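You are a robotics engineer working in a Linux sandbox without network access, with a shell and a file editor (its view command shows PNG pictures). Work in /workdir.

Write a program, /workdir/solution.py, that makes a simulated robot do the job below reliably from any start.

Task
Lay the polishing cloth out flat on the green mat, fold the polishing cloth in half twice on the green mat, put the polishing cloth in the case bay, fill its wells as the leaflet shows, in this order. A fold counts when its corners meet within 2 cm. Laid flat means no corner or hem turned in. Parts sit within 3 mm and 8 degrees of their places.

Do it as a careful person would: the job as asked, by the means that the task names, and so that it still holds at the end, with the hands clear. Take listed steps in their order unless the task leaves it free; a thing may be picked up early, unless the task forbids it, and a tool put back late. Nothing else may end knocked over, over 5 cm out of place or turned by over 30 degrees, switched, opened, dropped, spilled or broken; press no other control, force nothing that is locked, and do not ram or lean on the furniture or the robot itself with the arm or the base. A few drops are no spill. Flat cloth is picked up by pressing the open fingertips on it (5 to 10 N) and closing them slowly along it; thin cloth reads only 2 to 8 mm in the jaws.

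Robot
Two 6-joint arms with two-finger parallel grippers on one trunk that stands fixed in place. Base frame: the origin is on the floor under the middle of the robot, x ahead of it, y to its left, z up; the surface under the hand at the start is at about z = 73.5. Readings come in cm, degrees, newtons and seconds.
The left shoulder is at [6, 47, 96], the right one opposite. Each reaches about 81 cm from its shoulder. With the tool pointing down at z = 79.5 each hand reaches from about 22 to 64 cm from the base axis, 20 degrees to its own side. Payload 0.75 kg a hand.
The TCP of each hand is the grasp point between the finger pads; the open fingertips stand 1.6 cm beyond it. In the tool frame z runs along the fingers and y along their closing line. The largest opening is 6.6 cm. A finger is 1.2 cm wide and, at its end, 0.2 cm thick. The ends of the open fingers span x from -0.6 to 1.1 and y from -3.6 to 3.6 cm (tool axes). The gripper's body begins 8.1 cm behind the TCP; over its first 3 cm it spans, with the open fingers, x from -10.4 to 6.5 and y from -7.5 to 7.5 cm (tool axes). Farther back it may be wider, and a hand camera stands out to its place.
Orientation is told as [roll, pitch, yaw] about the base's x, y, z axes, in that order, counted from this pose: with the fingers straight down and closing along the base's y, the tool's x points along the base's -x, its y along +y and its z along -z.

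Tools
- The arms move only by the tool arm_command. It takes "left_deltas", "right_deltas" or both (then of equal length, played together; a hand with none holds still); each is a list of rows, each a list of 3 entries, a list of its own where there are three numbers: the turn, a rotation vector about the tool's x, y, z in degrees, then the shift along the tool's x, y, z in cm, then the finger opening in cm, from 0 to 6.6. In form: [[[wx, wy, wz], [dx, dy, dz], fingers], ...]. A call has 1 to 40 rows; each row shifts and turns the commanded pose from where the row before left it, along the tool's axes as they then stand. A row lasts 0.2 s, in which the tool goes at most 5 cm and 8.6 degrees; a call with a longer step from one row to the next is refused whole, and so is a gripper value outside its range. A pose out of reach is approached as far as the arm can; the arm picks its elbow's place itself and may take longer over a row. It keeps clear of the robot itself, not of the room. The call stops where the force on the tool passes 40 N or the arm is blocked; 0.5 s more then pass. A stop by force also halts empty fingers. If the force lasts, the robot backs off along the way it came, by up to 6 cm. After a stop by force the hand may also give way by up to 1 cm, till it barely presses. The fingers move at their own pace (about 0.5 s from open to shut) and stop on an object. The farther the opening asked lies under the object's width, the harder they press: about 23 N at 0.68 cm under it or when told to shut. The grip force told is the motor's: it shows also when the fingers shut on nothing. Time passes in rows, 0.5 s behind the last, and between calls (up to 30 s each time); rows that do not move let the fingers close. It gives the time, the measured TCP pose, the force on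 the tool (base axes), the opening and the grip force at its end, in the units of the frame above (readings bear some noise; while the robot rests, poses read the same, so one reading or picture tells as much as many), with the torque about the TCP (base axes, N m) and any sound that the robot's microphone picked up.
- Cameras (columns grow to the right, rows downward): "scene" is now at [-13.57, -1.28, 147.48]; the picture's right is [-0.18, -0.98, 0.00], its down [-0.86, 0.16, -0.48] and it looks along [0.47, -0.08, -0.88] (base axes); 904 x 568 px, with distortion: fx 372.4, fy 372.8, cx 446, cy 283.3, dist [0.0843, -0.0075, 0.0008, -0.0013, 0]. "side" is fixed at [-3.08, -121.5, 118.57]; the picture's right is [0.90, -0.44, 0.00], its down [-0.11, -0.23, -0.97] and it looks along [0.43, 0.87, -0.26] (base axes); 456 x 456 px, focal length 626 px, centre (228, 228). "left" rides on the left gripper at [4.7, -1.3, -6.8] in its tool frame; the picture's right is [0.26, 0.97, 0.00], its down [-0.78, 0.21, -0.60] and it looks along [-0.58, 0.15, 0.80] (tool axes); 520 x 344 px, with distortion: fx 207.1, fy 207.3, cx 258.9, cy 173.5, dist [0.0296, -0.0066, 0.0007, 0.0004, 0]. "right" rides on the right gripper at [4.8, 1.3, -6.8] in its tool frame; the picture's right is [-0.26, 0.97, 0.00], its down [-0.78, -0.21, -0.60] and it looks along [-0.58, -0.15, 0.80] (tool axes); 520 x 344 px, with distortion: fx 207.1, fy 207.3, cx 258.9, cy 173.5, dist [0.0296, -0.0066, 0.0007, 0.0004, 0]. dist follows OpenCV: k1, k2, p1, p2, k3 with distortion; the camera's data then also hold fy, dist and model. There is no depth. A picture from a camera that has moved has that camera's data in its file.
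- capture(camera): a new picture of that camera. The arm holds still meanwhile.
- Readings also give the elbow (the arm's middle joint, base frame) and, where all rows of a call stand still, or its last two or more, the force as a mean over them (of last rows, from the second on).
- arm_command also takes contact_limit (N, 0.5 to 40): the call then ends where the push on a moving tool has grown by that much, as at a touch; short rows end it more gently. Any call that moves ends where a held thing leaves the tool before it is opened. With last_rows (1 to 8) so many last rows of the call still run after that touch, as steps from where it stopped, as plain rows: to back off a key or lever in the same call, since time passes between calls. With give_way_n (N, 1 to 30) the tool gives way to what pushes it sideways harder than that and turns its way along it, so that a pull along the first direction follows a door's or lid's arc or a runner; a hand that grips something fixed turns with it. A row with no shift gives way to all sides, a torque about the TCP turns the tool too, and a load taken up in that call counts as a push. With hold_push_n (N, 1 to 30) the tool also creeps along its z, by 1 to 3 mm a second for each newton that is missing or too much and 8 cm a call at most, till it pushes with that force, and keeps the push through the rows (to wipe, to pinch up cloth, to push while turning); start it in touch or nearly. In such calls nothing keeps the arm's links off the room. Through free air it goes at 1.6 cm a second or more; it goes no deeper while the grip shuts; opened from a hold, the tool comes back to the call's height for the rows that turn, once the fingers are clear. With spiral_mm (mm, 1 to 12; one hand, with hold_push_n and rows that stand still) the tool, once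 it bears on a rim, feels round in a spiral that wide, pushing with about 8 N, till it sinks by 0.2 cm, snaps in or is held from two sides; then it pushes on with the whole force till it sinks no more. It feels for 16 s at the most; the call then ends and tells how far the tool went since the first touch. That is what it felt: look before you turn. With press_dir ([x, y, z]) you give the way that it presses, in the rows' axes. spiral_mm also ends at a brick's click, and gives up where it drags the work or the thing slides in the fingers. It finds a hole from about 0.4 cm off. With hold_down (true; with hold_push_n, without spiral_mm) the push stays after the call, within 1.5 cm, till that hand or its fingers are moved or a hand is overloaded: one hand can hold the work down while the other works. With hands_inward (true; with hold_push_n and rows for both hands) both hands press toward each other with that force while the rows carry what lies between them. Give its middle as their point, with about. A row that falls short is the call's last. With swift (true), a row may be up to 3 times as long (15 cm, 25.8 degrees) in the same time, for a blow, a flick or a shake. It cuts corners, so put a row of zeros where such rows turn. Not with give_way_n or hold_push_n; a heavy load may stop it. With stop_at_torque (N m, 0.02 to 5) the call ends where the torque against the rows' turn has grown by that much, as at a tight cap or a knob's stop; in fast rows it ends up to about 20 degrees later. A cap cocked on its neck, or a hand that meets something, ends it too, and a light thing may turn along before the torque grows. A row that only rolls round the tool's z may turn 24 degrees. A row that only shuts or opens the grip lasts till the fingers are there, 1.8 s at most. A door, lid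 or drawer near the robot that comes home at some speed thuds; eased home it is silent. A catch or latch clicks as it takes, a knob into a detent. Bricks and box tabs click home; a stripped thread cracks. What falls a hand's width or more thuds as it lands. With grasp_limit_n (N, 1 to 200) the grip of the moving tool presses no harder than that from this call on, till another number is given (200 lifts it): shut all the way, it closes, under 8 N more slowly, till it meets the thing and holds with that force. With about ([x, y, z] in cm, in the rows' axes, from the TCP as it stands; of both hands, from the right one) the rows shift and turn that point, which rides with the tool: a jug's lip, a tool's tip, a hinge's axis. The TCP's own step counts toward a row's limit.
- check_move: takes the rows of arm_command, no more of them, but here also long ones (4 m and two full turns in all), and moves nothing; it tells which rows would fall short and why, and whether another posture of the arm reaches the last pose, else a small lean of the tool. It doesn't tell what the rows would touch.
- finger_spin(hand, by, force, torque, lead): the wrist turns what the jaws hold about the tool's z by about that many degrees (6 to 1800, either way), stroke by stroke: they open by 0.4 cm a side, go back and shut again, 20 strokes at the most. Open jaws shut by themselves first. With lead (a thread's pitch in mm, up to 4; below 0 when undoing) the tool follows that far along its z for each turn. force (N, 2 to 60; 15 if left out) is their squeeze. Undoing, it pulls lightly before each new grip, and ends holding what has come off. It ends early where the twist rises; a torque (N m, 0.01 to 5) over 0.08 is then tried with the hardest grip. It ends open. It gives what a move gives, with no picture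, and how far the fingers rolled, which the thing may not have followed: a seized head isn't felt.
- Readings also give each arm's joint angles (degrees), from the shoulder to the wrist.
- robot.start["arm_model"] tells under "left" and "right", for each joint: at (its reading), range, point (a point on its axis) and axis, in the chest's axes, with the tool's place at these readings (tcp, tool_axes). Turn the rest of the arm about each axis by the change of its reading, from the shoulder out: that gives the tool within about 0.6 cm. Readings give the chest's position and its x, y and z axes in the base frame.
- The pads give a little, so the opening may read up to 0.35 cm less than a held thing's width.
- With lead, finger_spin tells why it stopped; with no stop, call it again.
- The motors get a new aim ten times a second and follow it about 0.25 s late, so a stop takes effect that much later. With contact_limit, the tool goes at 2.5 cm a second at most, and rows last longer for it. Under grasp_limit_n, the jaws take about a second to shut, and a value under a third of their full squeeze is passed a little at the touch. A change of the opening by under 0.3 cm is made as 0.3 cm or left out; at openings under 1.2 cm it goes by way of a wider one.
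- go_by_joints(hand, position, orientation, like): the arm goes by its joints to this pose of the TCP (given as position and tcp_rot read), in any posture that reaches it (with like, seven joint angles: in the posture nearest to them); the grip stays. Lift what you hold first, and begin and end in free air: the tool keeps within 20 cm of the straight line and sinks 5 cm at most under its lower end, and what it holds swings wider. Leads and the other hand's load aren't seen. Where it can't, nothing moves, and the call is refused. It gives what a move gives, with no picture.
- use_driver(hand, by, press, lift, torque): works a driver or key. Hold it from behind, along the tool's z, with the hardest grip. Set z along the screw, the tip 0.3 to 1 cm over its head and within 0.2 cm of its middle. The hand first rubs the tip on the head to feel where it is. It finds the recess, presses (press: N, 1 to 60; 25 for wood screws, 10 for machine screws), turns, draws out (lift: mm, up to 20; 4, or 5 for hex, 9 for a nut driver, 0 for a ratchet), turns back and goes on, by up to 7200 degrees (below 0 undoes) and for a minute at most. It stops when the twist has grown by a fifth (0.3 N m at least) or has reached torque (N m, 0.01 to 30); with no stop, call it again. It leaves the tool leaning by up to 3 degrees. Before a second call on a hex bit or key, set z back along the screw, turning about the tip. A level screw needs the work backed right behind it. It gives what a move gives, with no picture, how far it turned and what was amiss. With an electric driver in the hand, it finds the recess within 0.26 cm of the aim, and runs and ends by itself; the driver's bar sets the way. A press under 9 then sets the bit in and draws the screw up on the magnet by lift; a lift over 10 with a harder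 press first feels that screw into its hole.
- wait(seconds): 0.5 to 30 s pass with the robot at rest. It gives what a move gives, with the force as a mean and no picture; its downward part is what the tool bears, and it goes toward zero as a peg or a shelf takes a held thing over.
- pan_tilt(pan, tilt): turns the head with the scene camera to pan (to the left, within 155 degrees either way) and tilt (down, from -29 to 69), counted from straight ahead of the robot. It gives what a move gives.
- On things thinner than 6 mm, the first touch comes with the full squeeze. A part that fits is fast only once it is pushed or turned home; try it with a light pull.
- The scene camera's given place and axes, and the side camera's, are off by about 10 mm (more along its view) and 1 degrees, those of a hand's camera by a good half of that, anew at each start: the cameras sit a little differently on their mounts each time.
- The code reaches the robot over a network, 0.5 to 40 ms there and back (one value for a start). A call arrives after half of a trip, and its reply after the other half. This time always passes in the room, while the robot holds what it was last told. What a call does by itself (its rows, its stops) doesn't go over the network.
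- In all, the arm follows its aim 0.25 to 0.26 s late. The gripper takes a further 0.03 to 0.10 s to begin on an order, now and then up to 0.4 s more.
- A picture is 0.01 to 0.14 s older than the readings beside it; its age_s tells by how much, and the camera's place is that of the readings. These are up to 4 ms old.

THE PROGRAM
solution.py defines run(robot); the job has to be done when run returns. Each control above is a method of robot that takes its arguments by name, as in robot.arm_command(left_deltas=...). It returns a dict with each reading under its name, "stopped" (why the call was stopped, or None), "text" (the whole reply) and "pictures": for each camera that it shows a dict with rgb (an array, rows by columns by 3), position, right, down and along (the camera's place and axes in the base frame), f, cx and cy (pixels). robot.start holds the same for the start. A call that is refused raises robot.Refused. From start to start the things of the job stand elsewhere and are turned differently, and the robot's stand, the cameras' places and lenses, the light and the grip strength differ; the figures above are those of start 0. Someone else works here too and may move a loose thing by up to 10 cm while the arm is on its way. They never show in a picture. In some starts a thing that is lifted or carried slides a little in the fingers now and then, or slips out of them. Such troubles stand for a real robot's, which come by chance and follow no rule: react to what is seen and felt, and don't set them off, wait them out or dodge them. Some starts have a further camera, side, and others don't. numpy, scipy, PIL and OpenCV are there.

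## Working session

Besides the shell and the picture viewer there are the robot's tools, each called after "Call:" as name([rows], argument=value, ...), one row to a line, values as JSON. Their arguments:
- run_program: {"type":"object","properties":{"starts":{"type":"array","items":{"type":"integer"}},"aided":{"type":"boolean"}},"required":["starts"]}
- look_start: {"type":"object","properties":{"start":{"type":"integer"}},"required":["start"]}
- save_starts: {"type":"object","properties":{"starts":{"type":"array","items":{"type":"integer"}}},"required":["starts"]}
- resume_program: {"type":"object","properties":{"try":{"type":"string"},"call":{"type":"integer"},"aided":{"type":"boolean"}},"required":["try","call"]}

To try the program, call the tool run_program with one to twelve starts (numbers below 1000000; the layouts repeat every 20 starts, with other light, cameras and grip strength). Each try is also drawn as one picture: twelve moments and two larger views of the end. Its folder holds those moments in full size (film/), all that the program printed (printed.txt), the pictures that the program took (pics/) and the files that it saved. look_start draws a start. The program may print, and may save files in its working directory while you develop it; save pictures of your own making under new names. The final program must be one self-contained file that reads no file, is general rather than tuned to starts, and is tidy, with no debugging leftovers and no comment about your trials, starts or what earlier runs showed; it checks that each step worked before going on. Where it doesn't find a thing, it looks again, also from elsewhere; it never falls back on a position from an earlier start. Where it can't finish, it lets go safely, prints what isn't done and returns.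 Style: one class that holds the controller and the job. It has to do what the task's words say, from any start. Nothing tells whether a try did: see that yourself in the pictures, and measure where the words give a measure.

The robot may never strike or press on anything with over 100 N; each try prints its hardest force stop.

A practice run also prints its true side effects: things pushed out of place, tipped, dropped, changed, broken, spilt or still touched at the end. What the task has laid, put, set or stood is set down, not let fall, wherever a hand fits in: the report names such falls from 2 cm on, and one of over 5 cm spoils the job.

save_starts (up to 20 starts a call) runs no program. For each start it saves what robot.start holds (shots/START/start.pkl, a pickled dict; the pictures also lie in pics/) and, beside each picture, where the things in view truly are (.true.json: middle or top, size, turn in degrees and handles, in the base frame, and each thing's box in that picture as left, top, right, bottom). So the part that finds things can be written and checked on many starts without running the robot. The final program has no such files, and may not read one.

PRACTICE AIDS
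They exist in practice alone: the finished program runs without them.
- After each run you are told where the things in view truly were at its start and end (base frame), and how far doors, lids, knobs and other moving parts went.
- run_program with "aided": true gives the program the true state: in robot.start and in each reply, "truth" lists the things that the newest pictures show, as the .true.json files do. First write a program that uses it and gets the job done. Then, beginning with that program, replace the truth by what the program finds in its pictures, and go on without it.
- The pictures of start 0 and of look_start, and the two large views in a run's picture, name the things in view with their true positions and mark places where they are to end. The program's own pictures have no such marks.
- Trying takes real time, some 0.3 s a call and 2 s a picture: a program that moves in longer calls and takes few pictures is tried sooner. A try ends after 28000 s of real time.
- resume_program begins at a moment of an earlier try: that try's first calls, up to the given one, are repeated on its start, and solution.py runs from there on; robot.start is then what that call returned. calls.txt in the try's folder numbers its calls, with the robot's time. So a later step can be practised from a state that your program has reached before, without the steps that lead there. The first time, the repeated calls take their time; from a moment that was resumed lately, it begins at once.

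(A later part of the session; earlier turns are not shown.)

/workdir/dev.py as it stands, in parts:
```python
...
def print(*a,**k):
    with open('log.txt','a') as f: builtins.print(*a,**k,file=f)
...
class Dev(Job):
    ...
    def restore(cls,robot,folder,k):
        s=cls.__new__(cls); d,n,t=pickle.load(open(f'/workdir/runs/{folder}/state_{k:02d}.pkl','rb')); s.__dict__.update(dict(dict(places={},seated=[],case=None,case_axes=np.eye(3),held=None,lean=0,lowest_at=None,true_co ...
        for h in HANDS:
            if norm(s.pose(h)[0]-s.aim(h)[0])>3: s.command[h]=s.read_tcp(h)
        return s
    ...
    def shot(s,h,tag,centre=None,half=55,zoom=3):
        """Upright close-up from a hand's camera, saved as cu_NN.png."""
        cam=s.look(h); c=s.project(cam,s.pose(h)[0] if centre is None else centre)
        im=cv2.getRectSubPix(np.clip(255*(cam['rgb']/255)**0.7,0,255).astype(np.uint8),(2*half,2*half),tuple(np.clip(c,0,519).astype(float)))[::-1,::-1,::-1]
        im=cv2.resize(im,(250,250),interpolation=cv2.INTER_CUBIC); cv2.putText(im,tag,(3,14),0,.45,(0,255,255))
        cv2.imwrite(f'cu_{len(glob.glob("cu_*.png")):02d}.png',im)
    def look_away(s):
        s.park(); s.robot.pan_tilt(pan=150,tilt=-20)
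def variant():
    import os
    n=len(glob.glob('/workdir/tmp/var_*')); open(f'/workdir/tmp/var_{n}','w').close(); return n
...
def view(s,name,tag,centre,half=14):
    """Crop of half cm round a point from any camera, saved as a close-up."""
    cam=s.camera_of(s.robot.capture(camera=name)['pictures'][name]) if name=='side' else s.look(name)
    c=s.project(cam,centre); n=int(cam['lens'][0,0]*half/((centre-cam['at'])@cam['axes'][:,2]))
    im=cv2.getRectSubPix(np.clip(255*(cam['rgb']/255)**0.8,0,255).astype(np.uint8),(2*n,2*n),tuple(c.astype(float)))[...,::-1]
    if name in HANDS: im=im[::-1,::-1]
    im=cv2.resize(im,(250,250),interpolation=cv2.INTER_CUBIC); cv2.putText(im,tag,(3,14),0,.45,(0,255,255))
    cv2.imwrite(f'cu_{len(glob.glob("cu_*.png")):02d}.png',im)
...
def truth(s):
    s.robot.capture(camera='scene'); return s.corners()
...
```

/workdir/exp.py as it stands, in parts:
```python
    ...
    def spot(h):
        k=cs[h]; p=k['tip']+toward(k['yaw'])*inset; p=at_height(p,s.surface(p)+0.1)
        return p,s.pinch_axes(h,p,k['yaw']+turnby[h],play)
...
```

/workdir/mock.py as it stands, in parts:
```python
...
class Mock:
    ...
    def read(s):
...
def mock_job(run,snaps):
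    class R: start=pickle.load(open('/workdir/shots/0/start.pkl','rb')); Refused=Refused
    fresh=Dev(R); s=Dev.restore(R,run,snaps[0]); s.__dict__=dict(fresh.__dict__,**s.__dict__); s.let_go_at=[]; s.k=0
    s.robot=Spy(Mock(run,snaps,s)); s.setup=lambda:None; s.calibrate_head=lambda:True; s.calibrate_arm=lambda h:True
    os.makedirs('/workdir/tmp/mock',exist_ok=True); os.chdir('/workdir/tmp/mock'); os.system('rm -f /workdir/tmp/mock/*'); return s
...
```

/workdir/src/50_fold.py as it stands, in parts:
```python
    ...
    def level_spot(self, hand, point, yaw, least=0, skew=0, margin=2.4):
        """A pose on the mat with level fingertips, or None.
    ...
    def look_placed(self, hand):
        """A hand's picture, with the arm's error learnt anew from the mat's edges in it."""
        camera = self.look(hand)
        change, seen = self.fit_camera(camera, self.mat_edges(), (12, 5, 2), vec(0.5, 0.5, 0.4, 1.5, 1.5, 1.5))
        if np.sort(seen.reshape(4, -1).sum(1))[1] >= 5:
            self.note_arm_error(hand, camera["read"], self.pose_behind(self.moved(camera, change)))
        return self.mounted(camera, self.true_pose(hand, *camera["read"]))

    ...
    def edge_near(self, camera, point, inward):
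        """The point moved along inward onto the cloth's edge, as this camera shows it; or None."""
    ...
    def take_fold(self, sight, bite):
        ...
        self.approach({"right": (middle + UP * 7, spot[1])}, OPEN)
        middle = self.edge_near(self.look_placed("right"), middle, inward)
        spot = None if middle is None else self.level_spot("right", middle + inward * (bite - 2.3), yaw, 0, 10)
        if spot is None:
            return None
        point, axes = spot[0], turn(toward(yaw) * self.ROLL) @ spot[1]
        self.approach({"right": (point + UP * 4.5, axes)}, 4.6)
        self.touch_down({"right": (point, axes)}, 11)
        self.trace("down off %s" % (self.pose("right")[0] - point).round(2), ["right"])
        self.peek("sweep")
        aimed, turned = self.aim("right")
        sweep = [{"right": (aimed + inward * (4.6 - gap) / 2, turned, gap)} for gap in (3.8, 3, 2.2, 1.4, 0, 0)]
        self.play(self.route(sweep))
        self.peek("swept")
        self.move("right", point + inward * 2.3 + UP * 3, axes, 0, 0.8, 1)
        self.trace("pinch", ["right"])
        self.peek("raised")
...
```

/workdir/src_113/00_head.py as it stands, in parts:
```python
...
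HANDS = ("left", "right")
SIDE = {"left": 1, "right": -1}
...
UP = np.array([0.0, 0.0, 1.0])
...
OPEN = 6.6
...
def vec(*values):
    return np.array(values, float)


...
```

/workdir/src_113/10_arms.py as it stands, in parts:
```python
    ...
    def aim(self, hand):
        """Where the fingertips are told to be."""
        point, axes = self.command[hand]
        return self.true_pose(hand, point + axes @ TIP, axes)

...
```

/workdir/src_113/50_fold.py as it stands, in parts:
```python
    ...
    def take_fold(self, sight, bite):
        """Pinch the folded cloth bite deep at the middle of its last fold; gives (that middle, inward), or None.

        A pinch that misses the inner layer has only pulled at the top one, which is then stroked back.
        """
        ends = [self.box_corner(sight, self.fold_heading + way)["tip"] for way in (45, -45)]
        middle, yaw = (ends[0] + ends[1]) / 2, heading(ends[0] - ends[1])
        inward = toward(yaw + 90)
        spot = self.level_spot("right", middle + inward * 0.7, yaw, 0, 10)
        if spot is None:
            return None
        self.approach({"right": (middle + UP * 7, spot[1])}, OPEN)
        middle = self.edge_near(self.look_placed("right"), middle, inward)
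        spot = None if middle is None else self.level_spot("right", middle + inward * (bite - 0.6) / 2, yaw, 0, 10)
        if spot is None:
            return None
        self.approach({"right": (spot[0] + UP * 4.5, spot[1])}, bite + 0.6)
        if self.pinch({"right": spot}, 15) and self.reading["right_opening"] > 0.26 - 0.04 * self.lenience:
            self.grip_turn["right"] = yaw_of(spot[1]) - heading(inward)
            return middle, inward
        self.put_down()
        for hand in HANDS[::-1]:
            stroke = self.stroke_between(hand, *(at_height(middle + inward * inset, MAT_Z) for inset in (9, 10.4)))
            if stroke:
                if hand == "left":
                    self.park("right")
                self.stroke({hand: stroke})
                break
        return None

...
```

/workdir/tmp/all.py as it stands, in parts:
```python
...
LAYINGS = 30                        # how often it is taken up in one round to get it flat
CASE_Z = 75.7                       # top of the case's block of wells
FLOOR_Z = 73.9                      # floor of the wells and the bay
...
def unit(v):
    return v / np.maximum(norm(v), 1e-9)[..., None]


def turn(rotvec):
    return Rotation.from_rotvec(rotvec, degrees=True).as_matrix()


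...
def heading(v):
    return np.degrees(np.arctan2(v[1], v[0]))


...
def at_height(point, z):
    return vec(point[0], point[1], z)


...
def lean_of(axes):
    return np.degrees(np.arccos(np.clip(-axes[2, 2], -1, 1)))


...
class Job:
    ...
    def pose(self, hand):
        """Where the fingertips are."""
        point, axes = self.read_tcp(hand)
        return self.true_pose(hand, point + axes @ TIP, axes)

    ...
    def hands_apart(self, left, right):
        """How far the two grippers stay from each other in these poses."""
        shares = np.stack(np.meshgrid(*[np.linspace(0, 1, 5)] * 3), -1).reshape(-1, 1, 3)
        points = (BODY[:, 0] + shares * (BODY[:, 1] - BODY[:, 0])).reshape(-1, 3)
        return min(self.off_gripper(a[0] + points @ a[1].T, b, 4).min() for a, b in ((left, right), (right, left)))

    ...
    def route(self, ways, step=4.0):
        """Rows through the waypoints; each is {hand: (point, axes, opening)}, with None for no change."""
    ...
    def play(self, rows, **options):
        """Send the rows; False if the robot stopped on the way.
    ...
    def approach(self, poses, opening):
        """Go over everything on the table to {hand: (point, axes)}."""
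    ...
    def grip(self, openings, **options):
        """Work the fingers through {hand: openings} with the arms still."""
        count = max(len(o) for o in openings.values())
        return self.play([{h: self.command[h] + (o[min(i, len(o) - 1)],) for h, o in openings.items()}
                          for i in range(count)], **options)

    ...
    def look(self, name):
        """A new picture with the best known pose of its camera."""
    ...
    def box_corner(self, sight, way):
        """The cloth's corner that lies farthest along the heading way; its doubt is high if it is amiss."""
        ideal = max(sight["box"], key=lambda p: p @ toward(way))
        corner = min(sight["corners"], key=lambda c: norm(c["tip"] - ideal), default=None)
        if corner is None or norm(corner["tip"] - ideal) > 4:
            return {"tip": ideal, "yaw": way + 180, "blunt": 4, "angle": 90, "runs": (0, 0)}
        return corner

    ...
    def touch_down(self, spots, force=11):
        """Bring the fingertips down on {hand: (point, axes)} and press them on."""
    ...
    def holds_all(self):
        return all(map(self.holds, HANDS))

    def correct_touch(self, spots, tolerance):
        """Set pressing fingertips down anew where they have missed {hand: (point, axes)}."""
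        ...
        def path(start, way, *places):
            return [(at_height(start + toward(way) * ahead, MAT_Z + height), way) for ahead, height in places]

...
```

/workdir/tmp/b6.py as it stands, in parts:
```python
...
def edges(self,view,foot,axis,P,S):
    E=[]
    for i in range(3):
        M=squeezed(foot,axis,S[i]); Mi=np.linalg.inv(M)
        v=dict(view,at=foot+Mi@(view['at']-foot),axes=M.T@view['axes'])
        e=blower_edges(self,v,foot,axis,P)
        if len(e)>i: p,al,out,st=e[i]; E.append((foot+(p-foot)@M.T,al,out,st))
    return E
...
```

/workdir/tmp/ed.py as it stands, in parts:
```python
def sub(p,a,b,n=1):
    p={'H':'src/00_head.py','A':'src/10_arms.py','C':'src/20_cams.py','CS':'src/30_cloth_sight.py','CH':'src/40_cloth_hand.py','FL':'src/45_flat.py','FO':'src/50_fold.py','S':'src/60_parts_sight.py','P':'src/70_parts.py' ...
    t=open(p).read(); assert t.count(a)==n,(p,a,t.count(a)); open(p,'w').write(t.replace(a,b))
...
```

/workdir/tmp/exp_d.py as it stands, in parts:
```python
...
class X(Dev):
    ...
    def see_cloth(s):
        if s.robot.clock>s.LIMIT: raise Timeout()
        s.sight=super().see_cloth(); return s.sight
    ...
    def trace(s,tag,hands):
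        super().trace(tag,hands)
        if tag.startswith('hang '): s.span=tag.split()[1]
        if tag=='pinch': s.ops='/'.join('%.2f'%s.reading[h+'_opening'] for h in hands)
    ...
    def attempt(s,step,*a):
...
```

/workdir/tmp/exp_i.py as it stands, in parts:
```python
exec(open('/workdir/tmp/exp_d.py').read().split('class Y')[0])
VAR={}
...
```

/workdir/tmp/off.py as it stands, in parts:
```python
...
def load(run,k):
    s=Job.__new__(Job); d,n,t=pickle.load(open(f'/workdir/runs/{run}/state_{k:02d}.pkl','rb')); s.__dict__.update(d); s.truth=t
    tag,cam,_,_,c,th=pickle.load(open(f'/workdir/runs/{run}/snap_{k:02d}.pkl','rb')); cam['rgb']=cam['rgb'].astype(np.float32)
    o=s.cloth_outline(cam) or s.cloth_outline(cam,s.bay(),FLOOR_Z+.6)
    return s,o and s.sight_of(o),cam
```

```bash
cd /workdir && cp -r src src_114 && for f in src/*.py; do echo $f $(diff $f src_108/$(basename $f) | grep -c '^[<>]'); done; diff src/90_job.py src_108/90_job.py; diff src/40_cloth_hand.py src_108/40_cloth_hand.py | head -90; diff src/00_head.py src_108/00_head.py; python3 - <<'E'
import pickle
for r,k in (('109_start664',4),('109_start660',4),('109_start667',4),('109_start670',4),('109_start666',5)):
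    d,n,t=pickle.load(open(f'runs/{r}/state_{k:02d}.pkl','rb')); c=[x for x in t if x['name']=='polishing cloth'][0]; print(r,n,d['mat'],c['own_corners'])
E
sed -n '128,134p' runs/109_start664/calls.txt | cut -c1-120; cat tmp/ed.py
```

```text
src/00_head.py 5
src/10_arms.py 0
src/20_cams.py 0
src/30_cloth_sight.py 4
src/40_cloth_hand.py 29
src/45_flat.py 6
src/50_fold.py 352
src/60_parts_sight.py 36
src/70_parts.py 5
src/90_job.py 42
61c61
<             self.lenience = min(count // 2, 3)
---
>             self.lenience = count // 2
78c78
<             if not (self.survey(crooked=crooked) and (name in self.places or self.look_round(name))):
---
>             if not (self.survey(crooked=crooked) and name in self.places):
81,89c81,87
<             try:
<                 if self.take_part(name) and self.insert_part(name):
<                     self.seated.append(name)
<                     if not self.stands_crooked(name):
<                         return True
<                     crooked = self.seated.pop()
<             finally:
<                 if self.held:
<                     self.stand_back(name, home)
---
>             if self.take_part(name) and self.insert_part(name):
>                 self.seated.append(name)
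>                 if not self.stands_crooked(name):
>                     return True
>                 crooked = self.seated.pop()
>             elif self.held:
>                 self.stand_back(name, home)
93d90
<         """Do the steps in their order, up to the first one that cannot be done."""
95,108c92,98
<         if self.calibrate_head() and all(map(self.calibrate_arm, HANDS)) and self.survey() and self.do_cloth():
<             self.done += ["seat the " + name for name in takewhile(self.fill_well, PARTS)]
< 
<     def run(self):
<         """Do the job; however it ends, let go, draw the hands back and tell what is not done."""
<         try:
<             self.work()
<         except self.robot.Refused as refusal:
<             print("The robot refused a call:", refusal)
<         finally:
<             self.put_down()
<             self.park()
<             missing = [step for step in STEPS if step not in self.done]
<             print("Not done: " + "; ".join(missing) if missing else "All steps are done.")
---
>         if not (self.calibrate_head() and all(map(self.calibrate_arm, HANDS)) and self.survey()):
>             return
>         if not self.do_cloth():
>             return
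>         for name in PARTS:
>             if not self.fill_well(name):
>                 return
9,13c9,10
<     def corner_options(self, hand, corner, inset, skew=0, tilts=(0,), margin=2.4):
<         """The ways to pinch a corner with level fingertips, best across its middle line: a list of (cost, spot).
< 
<         Each of the tilts is a lean beyond what the reach needs.
<         """
---
>     def corner_spot(self, hand, corner, inset, skew=0):
>         """Where and how to pinch a corner with level fingertips, best across its middle line; or None."""
18,19c15,17
<             return []
<         out, options = self.bearing(hand, point), []
---
>             return None
>         out = self.bearing(hand, point)
>         options = []
25,35c23,28
<             leans = range(0, 39 if way > 0 else 31, 2)
<             least = next((lean for lean in leans if self.reaches(hand, point - UP * 1.2, tool_axes(yaw, lean * way), margin)), 99)
<             for lean in filter(leans.__contains__, np.add(tilts, least)):
<                 axes = tool_axes(yaw, lean * way)
<                 if min(self.clearance(point, axes, opening) for opening in (1, OPEN)) > 0.8:
<                     options.append((lean / 2 + abs(wrap(change, 180)) + abs(wrap(yaw - out)) / 20, (point, axes)))
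<         return sorted(options, key=lambda option: option[0])
< 
<     def corner_spot(self, hand, corner, inset, skew=0):
<         """The best of those ways as (point, axes), or None."""
<         return next((spot for _, spot in self.corner_options(hand, corner, inset, skew)), None)
---
>             for lean in range(0, 39 if way > 0 else 31, 2):
>                 if self.reaches(hand, point - UP * 1.2, tool_axes(yaw, lean * way)):
>                     if min(self.clearance(point, tool_axes(yaw, lean * way), opening) for opening in (1, OPEN)) > 0.8:
>                         options.append((lean / 2 + abs(wrap(change, 180)) + abs(wrap(yaw - out)) / 20, yaw, lean * way))
>                     break
>         return (point, tool_axes(*min(options)[1:])) if options else None
7c7
< from itertools import permutations, product, takewhile
---
> from itertools import permutations, product
37c37
< ROUNDS = 12                         # how often the cloth is laid out and folded at the most
---
> ROUNDS = 8                          # how often the cloth is laid out and folded at the most
38a39
> ROLL = 33                           # how far the hands tip over as they lay the second fold down
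109_start664 123 [49.30485916  2.51069546 73.7       ] [[47.8, 18.4, 73.8], [47.5, -10.7, 73.8], [47.6, -10.9, 74.5], [47.7, 18.8, 73.9]]
109_start660 122 [49.94878006  7.62760925 73.7       ] [[47.1, 20.9, 73.8], [47.3, -8.0, 73.8], [47.6, -8.3, 74.4], [47.1, 21.3, 73.9]]
109_start667 120 [51.40509796 -4.91871262 73.7       ] [[48.1, 9.7, 73.8], [47.5, -19.3, 73.8], [47.6, -19.8, 74.3], [48.2, 9.9, 73.9]]
109_start670 128 [49.32587433 12.93601227 73.7       ] [[42.6, 24.7, 73.8], [41.9, -4.8, 73.8], [42.3, -4.7, 74.2], [42.6, 24.9, 74.5]]
109_start666 142 [44.77682495  6.63214111 73.7       ] [[46.1, 21.1, 73.8], [46.6, -7.9, 73.8], [46.9, -8.4, 74.2], [46.1, 21.4, 74.0]]
128 174.6 s arm_command
129 175.4 s arm_command
130 176.2 s arm_command
131 176.9 s arm_command
132 177.6 s arm_command
133 178.3 s arm_command
134 179.1 s arm_command
def sub(p,a,b,n=1):
    p={'H':'src/00_head.py','A':'src/10_arms.py','C':'src/20_cams.py','CS':'src/30_cloth_sight.py','CH':'src/40_cloth_hand.py','FL':'src/45_flat.py','FO':'src/50_fold.py','S':'src/60_parts_sight.py','P':'src/70_parts.py','J':'src/90_job.py'}.get(p,p)
    t=open(p).read(); assert t.count(a)==n,(p,a,t.count(a)); open(p,'w').write(t.replace(a,b))
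def put(p,name,text):
    """Replace the method name (with its decorator) by text."""
    import re
    p={'H':'src/00_head.py','A':'src/10_arms.py','C':'src/20_cams.py','CS':'src/30_cloth_sight.py','CH':'src/40_cloth_hand.py','FL':'src/45_flat.py','FO':'src/50_fold.py','S':'src/60_parts_sight.py','P':'src/70_parts.py','J':'src/90_job.py'}.get(p,p)
    t=open(p).read(); m=re.search(r'(    @staticmethod\n)?    def %s\(.*?(?=\n\n    (?:def |@|# -)|\Z)'%name,t,re.S); assert m,name
    new=t[:m.start()]+text.strip('\n')+t[m.end():] if text.strip() else t[:m.start()].rstrip('\n')+t[m.end():]
    open(p,'w').write(new.rstrip('\n')+'\n')
```

```bash
cd /workdir && cp src_108/50_fold.py src/50_fold.py && python3 - <<'E'
exec(open('tmp/ed.py').read())
sub('H',"CASE_Z = 75.7","ROLL = 33                           # how far the hands tip over as they lay the second fold down\nCASE_Z = 75.7")
E
cat > tmp/exp_j.py <<'E'
exec(open('/workdir/tmp/exp_d.py').read().split('class Y')[0])
class Z(X):
    LIMIT=1e9
    P=dict(roll=4,c=1.0,gap=4.0,shift=1.0,force=11,least=24)
    def sweep_spot(s,h,edge,inward,across):
        P=s.P; spot=s.level_spot(h,edge+inward*P['c'],heading(across)-90*SIDE[h],P['least'],0,1.7)
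        return spot and (spot[0],turn(np.cross(inward,UP)*P['roll'])@spot[1])
    def take_strip(s,sight):
        P=s.P
        hem, fold = ((s.box_corner(sight, way)["tip"] + s.box_corner(sight, -way)["tip"]) / 2 for way in (45, 135))
        across=unit(hem-fold); edges={'left':hem,'right':fold}; inward={'left':-across,'right':across}
        spots={h:s.sweep_spot(h,edges[h],inward[h],across) for h in HANDS}
        print('R apart %.1f'%s.hands_apart(*spots.values()),[round(lean_of(a)) for _,a in spots.values()])
        s.approach({h:(p+UP*12+np.cross(UP,across)*SIDE[h]*7,a) for h,(p,a) in spots.items()},OPEN)
        for h in HANDS: s.look_placed(h)
        s.play(s.route([{h:(p+UP*4.5,a,P['gap']) for h,(p,a) in spots.items()}]*3,3))
        for h in HANDS:
            e=s.edge_near(s.look(h),edges[h],across); print('edge',h,None if e is None else e-edges[h])
            edges[h]=edges[h] if e is None else e
        spots={h:s.sweep_spot(h,edges[h],inward[h],across) for h in HANDS}
        s.touch_down(spots,P['force']); s.correct_touch(spots,0.35)
        s.trace("down off %s" % [(s.pose(h)[0] - spots[h][0]).round(2) for h in spots], spots)
        for h in HANDS: s.shot(h,'%s %s down'%(s.tag,h[0]),half=90)
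        aims={h:s.aim(h) for h in HANDS}
        s.play(s.route([{h:(aims[h][0]+inward[h]*P['shift']*(1-f),aims[h][1],f*P['gap']) for h in HANDS} for f in (.75,.5,.3,0,0,0)]))
        s.trace("swept off %s" % [(s.pose(h)[0] - spots[h][0]).round(2) for h in spots], spots)
        at={h:at_height(s.pose(h)[0],spots[h][0][2]) for h in HANDS}
        s.play(s.route([{h:(at[h]+UP*3.5,spots[h][1],0) for h in HANDS}],0.8)); s.grip({h:[0] for h in HANDS})
        s.trace('pinch',HANDS); print('R p',s.ops)
        for h in HANDS: s.shot(h,'%s up %.2f'%(h[0],s.reading[h+'_opening']),half=130)
        return heading(across) if s.holds_all() else None
    def peek(s,tag):
        if tag=='hung':
            c=truth(s); print('R hung',None if c is None else (c-(s.pose('left')[0])).round(1).tolist())
            for h in HANDS: s.shot(h,'%s hung %.2f'%(h[0],s.reading[h+'_opening']),half=170)
        if tag=='laid': view(s,'scene','laid',s.pose('left')[0]+vec(-6,5,0),16)
E
cat > solution.py <<'E'
exec(open('/workdir/tmp/exp_j.py').read())
V=[dict(),dict(roll=0,c=1.0,shift=1.5),dict(roll=8,c=1.2,shift=0.5),dict(roll=4,c=0.3,shift=2.0)]
def run(robot):
    s=Dev.restore(robot,'109_start664',4); s.__class__=Z; v=variant()%len(V); s.P=dict(Z.P,**V[v]); s.tag='v%d'%v; print('R var',s.P)
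    try:
        sight=s.see_cloth(); sight=s.attempt(s.fold_again,sight); view(s,'scene','end',sight['outline'].mean(0),14)
    except Exception: print(traceback.format_exc())
    finally: s.held=None; s.look_away()
E
rm -f tmp/var_*; cat mock.py | head -40
```

```text
"""Smoke-test robot: ideal arms, pictures made from saved scene snapshots. usage: Mock(run, state, [snap indices]); job = mock_job(...)"""
import pickle,os,numpy as np,cv2
import dev
from dev import *
from builtins import print
class Refused(Exception): pass
class Mock:
    Refused=Refused
    def __init__(s,run,snaps,job):
        s.snaps=[pickle.load(open(f'/workdir/runs/{run}/snap_{k:02d}.pkl','rb')) for k in snaps]; s.i=0; s.job=job
        s.start=pickle.load(open('/workdir/shots/0/start.pkl','rb')); s.cmd={h:job.read_tcp(h) for h in HANDS}; s.op={h:OPEN for h in HANDS}; s.t=0; s.n=0
        s.hand={h:job.camera_of(s.start['pictures'][h]) for h in HANDS}; s.held={h:0.2 for h in HANDS}
    def read(s):
        s.n+=1; r={'clock':round(s.t,1),'stopped':None,'text':'','pictures':{}}
        if s.n>4000: raise RuntimeError('endless')
        for h in HANDS:
            p,R=s.cmd[h]; tip=s.job.true_pose(h,p+R@TIP,R)[0]; d=max(0,MAT_Z+0.1-tip[2]); p=p+UP*d
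            o=HANDS[h=='left']; gap=s.cmd[h][0]-s.cmd[o][0]
            if s.op[h]==0==s.op[o] and norm(gap)>28: p=p-unit(gap)*(norm(gap)-28)/2
            r[h+'_position']=p.tolist(); r[h+'_tcp_rot']=rpy(R).tolist(); r[h+'_ft_force']=[0,0,round(12*d,1)]; r[h+'_opening']=max(s.op[h],s.held[h]); r[h+'_grip_force']=0; r[h+'_joint angles']=[0]*7
        return r
    def arm_command(s,**k):
        for h in HANDS:
            rows=k.get(h+'_deltas',[]); assert len(rows)<=40
            for w,d,o in rows:
                assert norm(np.array(d))<=5.001 and norm(np.array(w))<=8.6 and 0<=o<=6.6,(w,d,o)
                p,R=s.cmd[h]; s.cmd[h]=(p+R@d,R@turn(w))
                if s.op[h]==0 and o>0 and (h=='right' or s.op['right']>0): s.i=min(s.i+1,len(s.snaps)-1)
                s.op[h]=o
        s.t+=1; return s.read()
    def check_move(s,**k): return dict(s.read(),text='all rows reach')
    def pan_tilt(s,**k): return s.read()
    def wait(s,**k): return s.read()
    def capture(s,camera):
        tag,cam,mat,_,c,t=s.snaps[s.i]; J=s.job
        if camera=='scene': k=dict(cam); k=dict(k,at=k['at']-J.head_error[:3],axes=turn(-J.head_error[3:])@k['axes']); rgb=cam['rgb']
        elif camera=='side': raise Refused()
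        else:
            r=s.read(); p=np.array(r[camera+'_position']); R=s.cmd[camera][1]; tip=p+R@TIP; k=dict(s.hand[camera],name=camera)
            true=J.mounted(k,J.true_pose(camera,tip,R)); y,x=np.mgrid[:344,:520]
```

```bash
cd /workdir && sed -n '40,80p' mock.py; cat tmp/cu2.py
```

```text
            true=J.mounted(k,J.true_pose(camera,tip,R)); y,x=np.mgrid[:344,:520]
            P=J.on_plane(true,np.c_[x.ravel(),y.ravel()],73.8); rgb=J.sample(cam['rgb'].astype(np.float32),J.project(cam,P).reshape(344,520,2))
            o,A=J.told_mount[camera]; k=dict(k,at=tip+R@o,axes=R@A)
        L=k['lens']; r=s.read(); r['truth']=[t,{'name':'green mat','top':J.mat.tolist()}] if t else []
        if t and c is not None: r['truth'][0]=dict(t,own_corners=c.tolist())
        r['pictures']={camera:dict(rgb=rgb/J.gains[camera],position=k['at'],right=k['axes'][:,0],down=k['axes'][:,1],along=k['axes'][:,2],f=L[0,0],fy=L[1,1],cx=L[0,2],cy=L[1,2],dist=k['dist'])}
        return r
def mock_job(run,snaps):
    class R: start=pickle.load(open('/workdir/shots/0/start.pkl','rb')); Refused=Refused
    fresh=Dev(R); s=Dev.restore(R,run,snaps[0]); s.__dict__=dict(fresh.__dict__,**s.__dict__); s.let_go_at=[]; s.k=0
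    s.robot=Spy(Mock(run,snaps,s)); s.setup=lambda:None; s.calibrate_head=lambda:True; s.calibrate_arm=lambda h:True
    os.makedirs('/workdir/tmp/mock',exist_ok=True); os.chdir('/workdir/tmp/mock'); os.system('rm -f /workdir/tmp/mock/*'); return s
if __name__=='__main__':
    import sys
    run,snaps=sys.argv[1],[int(k) for k in sys.argv[2].split(',')]
    s=mock_job(run,snaps); ns={}; exec(open('/workdir/solution.py').read(),ns); ns['Dev']=lambda robot:s; ns['run'](None)
    log=open('log.txt').read(); print(s.robot.n,'calls;',len(log.splitlines()),'lines'); print(log[log.index('Traceback'):][-900:] if 'Traceback' in log else 'no traceback')
import sys,glob,cv2,numpy as np
rows=[]
for r in sys.argv[1:]:
    r,a,b=r.split(':'); fs=sorted(glob.glob(f'runs/{r}/cu_*.png'))[int(a):int(b)]
    ims=[cv2.resize(cv2.imread(f),(200,200)) for f in fs]; ims+=[ims[0]*0]*(8-len(ims)); rows.append(np.hstack(ims))
cv2.imwrite('tmp/m.png',np.vstack(rows))
```

Call:
resume_program(try="109_start664", call=123, aided=true)

```text
start 664: the program ran to its end; ended at 202 s after 32 calls; force stops 1, the hardest at 40 N; side effects: none; picture: runs/115_start664/film.png
truly, at the start (base frame, cm): polishing cloth middle [50.1, 27.2, 75.3], its own corners [[50.8, 34.2, 73.6], [46.3, 26.8, 73.6], [49.2, 13.9, 73.8], [59.5, 32.4, 73.6]], 26% lying open; green mat top [51.0, 1.0, 73.7], turned -90.0 degrees; case bay top [56.5, -30.0, 73.9], turned -90.0 degrees; lens spray middle [31.9, -44.8, 77.9], turned -91.0 degrees; dust blower middle [39.4, -31.6, 77.9], turned 161.0 degrees; swab tube middle [41.1, -40.1, 77.3], turned 78.0 degrees; dusting brush middle [38.8, -25.9, 77.1], turned -176.0 degrees; grease pot middle [33.8, -20.1, 75.3], turned -129.0 degrees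; colour filter middle [33.2, -39.1, 75.1], turned -27.0 degrees; colour filter middle [32.5, -31.4, 75.1], turned -113.0 degrees; optics care case middle [56.5, -35.0, 74.7], turned -90.0 degrees; narrow copper plate middle [37.0, -54.5, 74.9], turned -90.0 degrees; wide copper plate middle [37.0, -59.5, 74.9], turned -90.0 degrees; plate rest middle [37.0, -63.5, 74.1], turned 0.0 degrees; leaflet middle [79.9, -35.2, 86.8], turned -96.0 degrees
truly, at the end (base frame, cm): polishing cloth middle [40.4, 3.6, 74.1], its own corners [[47.3, 18.3, 73.8], [46.9, -10.7, 73.8], [47.0, -10.1, 74.5], [46.9, 18.0, 74.0]], 47% lying open; green mat top [51.0, 1.0, 73.7], turned -90.0 degrees; case bay top [56.5, -30.0, 73.9], turned -90.0 degrees; lens spray middle [31.9, -44.8, 77.9], turned -91.0 degrees; dust blower middle [39.4, -31.6, 77.9], turned 161.0 degrees; swab tube middle [41.1, -40.1, 77.3], turned 78.0 degrees; dusting brush middle [38.8, -25.9, 77.1], turned -176.0 degrees; grease pot middle [33.8, -20.1, 75.3], turned -129.0 degrees; colour filter middle [33.2, -39.1, 75.1], turned -27.0 degrees; colour filter middle [32.5, -31.4, 75.1], turned -113.0 degrees; narrow copper plate middle [37.0, -54.5, 74.9], turned -90.0 degrees; wide copper plate middle [37.0, -59.5, 74.9], turned -90.0 degrees; plate rest middle [37.0, -63.5, 74.1], turned 0.0 degrees; wide copper plate middle [37.0, -66.3, 74.9], turned -90.0 degrees; narrow copper plate middle [37.0, -71.7, 74.9], turned -90.0 degrees; lower cell frame middle [47.0, -65.0, 74.1], turned -90.0 degrees
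```

```bash
cd /workdir && cut -c1-330 runs/115_start664/log.txt; python3 tmp/cu2.py 115_start664:0:8
```

```text
R var {'roll': 4, 'c': 1.0, 'gap': 4.0, 'shift': 1.0, 'force': 11, 'least': 24}
[125] SNAP 5 see t=168.9 [[-3.2, 17.4, 0.1], [-3.5, -11.7, 0.1], [-3.4, -11.9, 0.8], [-3.3, 17.8, 0.2]] top 74.5 open 0.53
    area 448 sides 15.1 30.4 over -0.6 | [ -3. -12.] y135 a92 b0.1 r32,16 d0.2 | [-2.9 17.8] y-134 a91 b0.4 r16,32 d0.3 | [-18.   17.6] y-43 a92 b0.4 r32,16 d0.3 | [-17.5 -12.7] y47 a87 b0.5 r16,32 d0.5
R apart 0.0 [24, 24]
edge left [-0.08 -0.    0.  ]
edge right [0.16 0.01 0.  ]
[139] miss [array([-0.03,  0.06]), array([ 0.03, -0.03])] t=180.7
[139] down off [array([ 0.03, -0.06,  0.21]), array([-0.03,  0.03,  0.06])] t=180.7 | l at [-4.   2.8  0.5] lag [-0.5  0.  -1.5] yaw -87 lean 25 F [-7.3, 7.3, 12.3] op 3.92 gf 0.1 | r at [-16.6   2.5   0.4] lag [-0.3  0.2 -0.6] yaw 93 lean 25 F [-7.6, -12.5, 14.6] op 3.96 gf 0.0
[142] swept off [array([-0.17, -0.35,  0.21]), array([-0.17,  0.13,  0.08])] t=182.4 | l at [-4.2  2.5  0.5] lag [-1.3  0.3 -1.5] yaw -87 lean 26 F [12.0, -8.3, 5.4] op 0.79 gf 9.5 | r at [-16.8   2.6   0.4] lag [ 0.8  0.1 -0.7] yaw 94 lean 24 F [-17.0, -22.6, 19.7] op 3.06 gf 24.9
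[144] pinch t=185.1 | l at [-5.3  2.6  2.4] lag [ 1.1 -0.1  1.4] yaw -88 lean 23 F [-3.5, 2.3, -5.5] op 0.18 gf 25.1 | r at [-16.1   1.9   2.2] lag [-0.7  0.8  1.6] yaw 93 lean 23 F [9.9, 11.5, -6.8] op 0.18 gf 24.9
R p 0.18/0.18
[146] apart 0.0 t=185.1 | l at [-5.3  2.6  2.4] lag [ 1.1 -0.1  1.4] yaw -88 lean 23 F [-3.5, 2.3, -5.5] op 0.18 gf 25.1 | r at [-16.1   1.9   2.2] lag [-0.7  0.8  1.6] yaw 93 lean 23 F [9.9, 11.5, -6.8] op 0.18 gf 24.9
[152] SNAP 6 see t=198.1 [[-3.7, 17.3, 0.1], [-4.1, -11.7, 0.1], [-4.0, -11.1, 0.8], [-4.1, 17.0, 0.3]] top 75.8 open 0.47
    area 409 sides 15.5 29.1 over -0.1 | [-3.8 17.3] y-130 a92 b0.3 r16,26 d0.2 | [ -3.4 -11.8] y137 a92 b0.4 r32,15 d0.5 | [-18.4 -11.3] y40 a94 b0.5 r15,11 d0.8 | [-18.6  16.3] y-40 a87 b0.6 r23,16 d0.8
R fold_again False 0.18/0.18 a409 [15.5 29.1]  @198 #6
```

View /workdir/tmp/m.png

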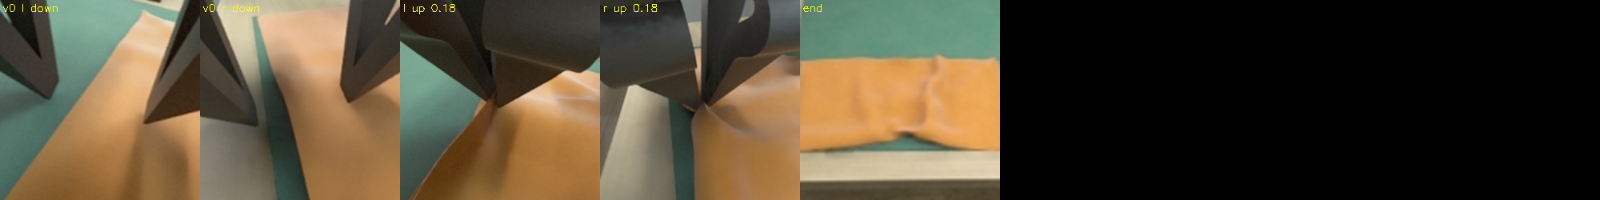

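```bash
cd /workdir && python3 - <<'E'
exec(open('tmp/ed.py').read())
p='tmp/exp_j.py'
sub(p,"least=24","least=32,rgap=3.2")
sub(p,"(p+UP*4.5,a,P['gap'])","(p+UP*4.5,a,gap[h])")
sub(p,"f*P['gap'])","f*gap[h])")
sub(p,"        P=s.P\n","        P=s.P; gap={'left':P['gap'],'right':P['rgap']}\n")
sub(p,"        for h in HANDS: s.shot(h,'%s %s down'%(s.tag,h[0]),half=90)\n","")
sub(p,"'%s up %.2f'%(h[0],","'%s %s up %.2f'%(s.tag,h[0],")
E
cat > solution.py <<'E'
exec(open('/workdir/tmp/exp_j.py').read())
V=[dict(),dict(roll=0,c=1.0,shift=1.5),dict(roll=8,c=1.0,shift=0.5)]
def run(robot):
    s=Dev.restore(robot,'109_start664',4); s.__class__=Z; v=variant()%len(V); s.P=dict(Z.P,**V[v]); s.tag='v%d'%v; print('R var',s.P)
    try:
        sight=s.see_cloth(); sight=s.attempt(s.fold_again,sight); view(s,'scene','end',sight['outline'].mean(0),14)
    except Exception: print(traceback.format_exc())
    finally: s.held=None; s.look_away()
E
rm -f tmp/var_*; cat > tmp/mk.py <<'E'
# python3 tmp/mk.py RUN snaps : smoke-test a resume-style solution.py
import sys; sys.path.insert(0,'/workdir')
from mock import *
s=mock_job(sys.argv[1],[int(k) for k in sys.argv[2].split(',')]); ns={}; exec(open('/workdir/solution.py').read(),ns)
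class D:
    restore=staticmethod(lambda *a:s)
ns['Dev']=D; ns['variant']=lambda:int(sys.argv[3]) if len(sys.argv)>3 else 0; ns['run'](None)
log=open('log.txt').read(); print(s.robot.n,'calls'); print(log[log.index('Traceback'):][-900:] if 'Traceback' in log else '\n'.join(l[:150] for l in log.split('\n') if 'R ' in l))
E
python3 tmp/mk.py 109_start664 4,4,4
```

```text
39 calls
R var {'roll': 4, 'c': 1.0, 'gap': 4.0, 'shift': 1.0, 'force': 11, 'least': 32, 'rgap': 3.2}
R apart 1.2 [32, 32]
R p 0.20/0.20
[22] R square at [-4.5  -0.04  0.  ] 0 cost 8 rolls [-6.  3.] t=15
R hung [[2.3, 14.9, -17.5], [2.0, -14.2, -17.5], [2.1, -14.4, -16.8], [2.2, 15.3, -17.4]]
R fold_again True 0.20/0.20 a447 [15.1 30.4]  @24 #1
```

Call:
resume_program(try="109_start664", call=123, aided=true)

```text
start 664: the program ran to its end; ended at 203 s after 30 calls; force stops 0; side effects: none; picture: runs/116_start664/film.png
truly, at the start (base frame, cm): polishing cloth middle [50.1, 27.2, 75.3], its own corners [[50.8, 34.2, 73.6], [46.3, 26.8, 73.6], [49.2, 13.9, 73.8], [59.5, 32.4, 73.6]], 26% lying open; green mat top [51.0, 1.0, 73.7], turned -90.0 degrees; case bay top [56.5, -30.0, 73.9], turned -90.0 degrees; lens spray middle [31.9, -44.8, 77.9], turned -91.0 degrees; dust blower middle [39.4, -31.6, 77.9], turned 161.0 degrees; swab tube middle [41.1, -40.1, 77.3], turned 78.0 degrees; dusting brush middle [38.8, -25.9, 77.1], turned -176.0 degrees; grease pot middle [33.8, -20.1, 75.3], turned -129.0 degrees; colour filter middle [33.2, -39.1, 75.1], turned -27.0 degrees; colour filter middle [32.5, -31.4, 75.1], turned -113.0 degrees; optics care case middle [56.5, -35.0, 74.7], turned -90.0 degrees; narrow copper plate middle [37.0, -54.5, 74.9], turned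 -90.0 degrees; wide copper plate middle [37.0, -59.5, 74.9], turned -90.0 degrees; plate rest middle [37.0, -63.5, 74.1], turned 0.0 degrees; leaflet middle [79.9, -35.2, 86.8], turned -96.0 degrees
truly, at the end (base frame, cm): polishing cloth middle [40.6, 3.7, 74.1], its own corners [[47.3, 18.4, 73.8], [46.5, -11.0, 73.8], [46.6, -10.7, 74.5], [47.3, 18.2, 74.0]], 47% lying open; green mat top [51.0, 1.0, 73.7], turned -90.0 degrees; case bay top [56.5, -30.0, 73.9], turned -90.0 degrees; lens spray middle [31.9, -44.8, 77.9], turned -91.0 degrees; dust blower middle [39.4, -31.6, 77.9], turned 161.0 degrees; swab tube middle [41.1, -40.1, 77.3], turned 78.0 degrees; dusting brush middle [38.8, -25.9, 77.1], turned -176.0 degrees; grease pot middle [33.8, -20.1, 75.3], turned -129.0 degrees; colour filter middle [33.2, -39.1, 75.1], turned -27.0 degrees; colour filter middle [32.5, -31.4, 75.1], turned -113.0 degrees; narrow copper plate middle [37.0, -54.5, 74.9], turned -90.0 degrees; wide copper plate middle [37.0, -59.5, 74.9], turned -90.0 degrees; plate rest middle [37.0, -63.5, 74.1], turned 0.0 degrees; wide copper plate middle [37.0, -66.3, 74.9], turned -90.0 degrees; narrow copper plate middle [37.0, -71.7, 74.9], turned -90.0 degrees; lower cell frame middle [47.0, -65.0, 74.1], turned -90.0 degrees
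```

Call:
resume_program(try="109_start664", call=123, aided=true)

```text
start 664: the program ran to its end; ended at 206 s after 32 calls; force stops 0; side effects: none; picture: runs/117_start664/film.png
truly, at the start (base frame, cm): polishing cloth middle [50.1, 27.2, 75.3], its own corners [[50.8, 34.2, 73.6], [46.3, 26.8, 73.6], [49.2, 13.9, 73.8], [59.5, 32.4, 73.6]], 26% lying open; green mat top [51.0, 1.0, 73.7], turned -90.0 degrees; case bay top [56.5, -30.0, 73.9], turned -90.0 degrees; lens spray middle [31.9, -44.8, 77.9], turned -91.0 degrees; dust blower middle [39.4, -31.6, 77.9], turned 161.0 degrees; swab tube middle [41.1, -40.1, 77.3], turned 78.0 degrees; dusting brush middle [38.8, -25.9, 77.1], turned -176.0 degrees; grease pot middle [33.8, -20.1, 75.3], turned -129.0 degrees; colour filter middle [33.2, -39.1, 75.1], turned -27.0 degrees; colour filter middle [32.5, -31.4, 75.1], turned -113.0 degrees; optics care case middle [56.5, -35.0, 74.7], turned -90.0 degrees; narrow copper plate middle [37.0, -54.5, 74.9], turned -90.0 degrees; wide copper plate middle [37.0, -59.5, 74.9], turned -90.0 degrees; plate rest middle [37.0, -63.5, 74.1], turned 0.0 degrees; leaflet middle [79.9, -35.2, 86.8], turned -96.0 degrees
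truly, at the end (base frame, cm): polishing cloth middle [40.9, 3.5, 74.0], its own corners [[47.6, 18.4, 73.8], [47.4, -10.7, 73.8], [48.2, -10.3, 74.3], [48.5, 17.0, 73.8]], 49% lying open; green mat top [51.0, 1.0, 73.7], turned -90.0 degrees; case bay top [56.5, -30.0, 73.9], turned -90.0 degrees; lens spray middle [31.9, -44.8, 77.9], turned -91.0 degrees; dust blower middle [39.4, -31.6, 77.9], turned 161.0 degrees; swab tube middle [41.1, -40.1, 77.3], turned 78.0 degrees; dusting brush middle [38.8, -25.9, 77.1], turned -176.0 degrees; grease pot middle [33.8, -20.1, 75.3], turned -129.0 degrees; colour filter middle [33.2, -39.1, 75.1], turned -27.0 degrees; colour filter middle [32.5, -31.4, 75.1], turned -113.0 degrees; narrow copper plate middle [37.0, -54.5, 74.9], turned -90.0 degrees; wide copper plate middle [37.0, -59.5, 74.9], turned -90.0 degrees; plate rest middle [37.0, -63.5, 74.1], turned 0.0 degrees; wide copper plate middle [37.0, -66.3, 74.9], turned -90.0 degrees; narrow copper plate middle [37.0, -71.7, 74.9], turned -90.0 degrees; lower cell frame middle [47.0, -65.0, 74.1], turned -90.0 degrees
```

Call:
resume_program(try="109_start664", call=123, aided=true)

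```text
start 664: the program ran to its end; ended at 202 s after 29 calls; force stops 0; side effects: none; picture: runs/118_start664/film.png
truly, at the start (base frame, cm): polishing cloth middle [50.1, 27.2, 75.3], its own corners [[50.8, 34.2, 73.6], [46.3, 26.8, 73.6], [49.2, 13.9, 73.8], [59.5, 32.4, 73.6]], 26% lying open; green mat top [51.0, 1.0, 73.7], turned -90.0 degrees; case bay top [56.5, -30.0, 73.9], turned -90.0 degrees; lens spray middle [31.9, -44.8, 77.9], turned -91.0 degrees; dust blower middle [39.4, -31.6, 77.9], turned 161.0 degrees; swab tube middle [41.1, -40.1, 77.3], turned 78.0 degrees; dusting brush middle [38.8, -25.9, 77.1], turned -176.0 degrees; grease pot middle [33.8, -20.1, 75.3], turned -129.0 degrees; colour filter middle [33.2, -39.1, 75.1], turned -27.0 degrees; colour filter middle [32.5, -31.4, 75.1], turned -113.0 degrees; optics care case middle [56.5, -35.0, 74.7], turned -90.0 degrees; narrow copper plate middle [37.0, -54.5, 74.9], turned -90.0 degrees; wide copper plate middle [37.0, -59.5, 74.9], turned -90.0 degrees; plate rest middle [37.0, -63.5, 74.1], turned 0.0 degrees; leaflet middle [79.9, -35.2, 86.8], turned -96.0 degrees
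truly, at the end (base frame, cm): polishing cloth middle [40.9, 3.6, 74.1], its own corners [[47.2, 18.3, 73.8], [47.0, -10.8, 73.8], [48.1, -10.0, 74.4], [47.9, 17.7, 73.8]], 48% lying open; green mat top [51.0, 1.0, 73.7], turned -90.0 degrees; case bay top [56.5, -30.0, 73.9], turned -90.0 degrees; lens spray middle [31.9, -44.8, 77.9], turned -91.0 degrees; dust blower middle [39.4, -31.6, 77.9], turned 161.0 degrees; swab tube middle [41.1, -40.1, 77.3], turned 78.0 degrees; dusting brush middle [38.8, -25.9, 77.1], turned -176.0 degrees; grease pot middle [33.8, -20.1, 75.3], turned -129.0 degrees; colour filter middle [33.2, -39.1, 75.1], turned -27.0 degrees; colour filter middle [32.5, -31.4, 75.1], turned -113.0 degrees; narrow copper plate middle [37.0, -54.5, 74.9], turned -90.0 degrees; wide copper plate middle [37.0, -59.5, 74.9], turned -90.0 degrees; plate rest middle [37.0, -63.5, 74.1], turned 0.0 degrees; wide copper plate middle [37.0, -66.3, 74.9], turned -90.0 degrees; narrow copper plate middle [37.0, -71.7, 74.9], turned -90.0 degrees; lower cell frame middle [47.0, -65.0, 74.1], turned -90.0 degrees
```

```bash
cd /workdir; for r in 116 117 118; do grep -a "^R\|swept\|^square\|SNAP\|STOP\|Trace\|Error" runs/${r}_start664/log.txt | grep -av "SNAP 5" | cut -c1-250; done; python3 tmp/cu2.py 116_start664:0:8 117_start664:0:8 118_start664:0:8
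```

```text
R var {'roll': 4, 'c': 1.0, 'gap': 4.0, 'shift': 1.0, 'force': 11, 'least': 32, 'rgap': 3.2}
R apart 1.2 [32, 32]
[140] swept off [array([-0.04, -0.55,  0.29]), array([0.7 , 0.53, 0.28])] t=182.7 | l at [-4.1  2.3  0.6] lag [-0.9  0.3 -1.3] yaw -87 lean 34 F [7.5, -6.3, 5.6] op 0.5 gf 3.4 | r at [-16.    3.    0.6] lag [ 0.2  0.2 -0.1] yaw 94 lean 33 F [-7.1, -8
R p 0.18/0.18
[150] SNAP 6 see t=199.1 [[-3.7, 17.4, 0.1], [-4.5, -12.0, 0.1], [-4.4, -11.7, 0.8], [-3.7, 17.2, 0.3]] top 76.1 open 0.47
R fold_again False 0.18/0.18 a411 [15.9 29.4]  @199 #6
R var {'roll': 0, 'c': 1.0, 'gap': 4.0, 'shift': 1.5, 'force': 11, 'least': 32, 'rgap': 3.2}
R apart 1.2 [32, 32]
[142] swept off [array([-0.79, -0.8 ,  0.22]), array([0.96, 0.2 , 0.23])] t=185.8 | l at [-4.8  2.1  0.6] lag [-1.1  0.5 -1.6] yaw -88 lean 33 F [8.9, -5.2, 6.6] op 0.22 gf 24.7 | r at [-15.5   2.7   0.6] lag [ 0.3 -0.2 -1. ] yaw 92 lean 33 F [-10.7,
R p 0.18/0.22
[152] SNAP 6 see t=202.6 [[-3.4, 17.4, 0.1], [-3.6, -11.7, 0.1], [-2.8, -11.3, 0.6], [-2.5, 16.0, 0.1]] top 75.3 open 0.49
R fold_again False 0.18/0.22 a411 [14.9 29.8]  @203 #6
R var {'roll': 8, 'c': 1.0, 'gap': 4.0, 'shift': 0.5, 'force': 11, 'least': 32, 'rgap': 3.2}
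R apart 1.2 [33, 33]
[139] swept off [array([ 0.44, -0.17,  0.3 ]), array([-0.21,  0.62,  0.23])] t=181.9 | l at [-3.6  2.7  0.7] lag [-1.   0.1 -1.1] yaw -86 lean 34 F [11.2, -7.1, 5.5] op 0.4 gf 3.8 | r at [-16.9   3.1   0.6] lag [ 0.5 -0.  -0.1] yaw 95 lean 33 F [-7.2
R p 0.18/0.22
[149] SNAP 6 see t=197.9 [[-3.8, 17.3, 0.1], [-4.0, -11.8, 0.1], [-2.9, -11.0, 0.7], [-3.1, 16.7, 0.1]] top 75.5 open 0.48
R fold_again False 0.18/0.22 a411 [15.8 29.3]  @198 #6
```

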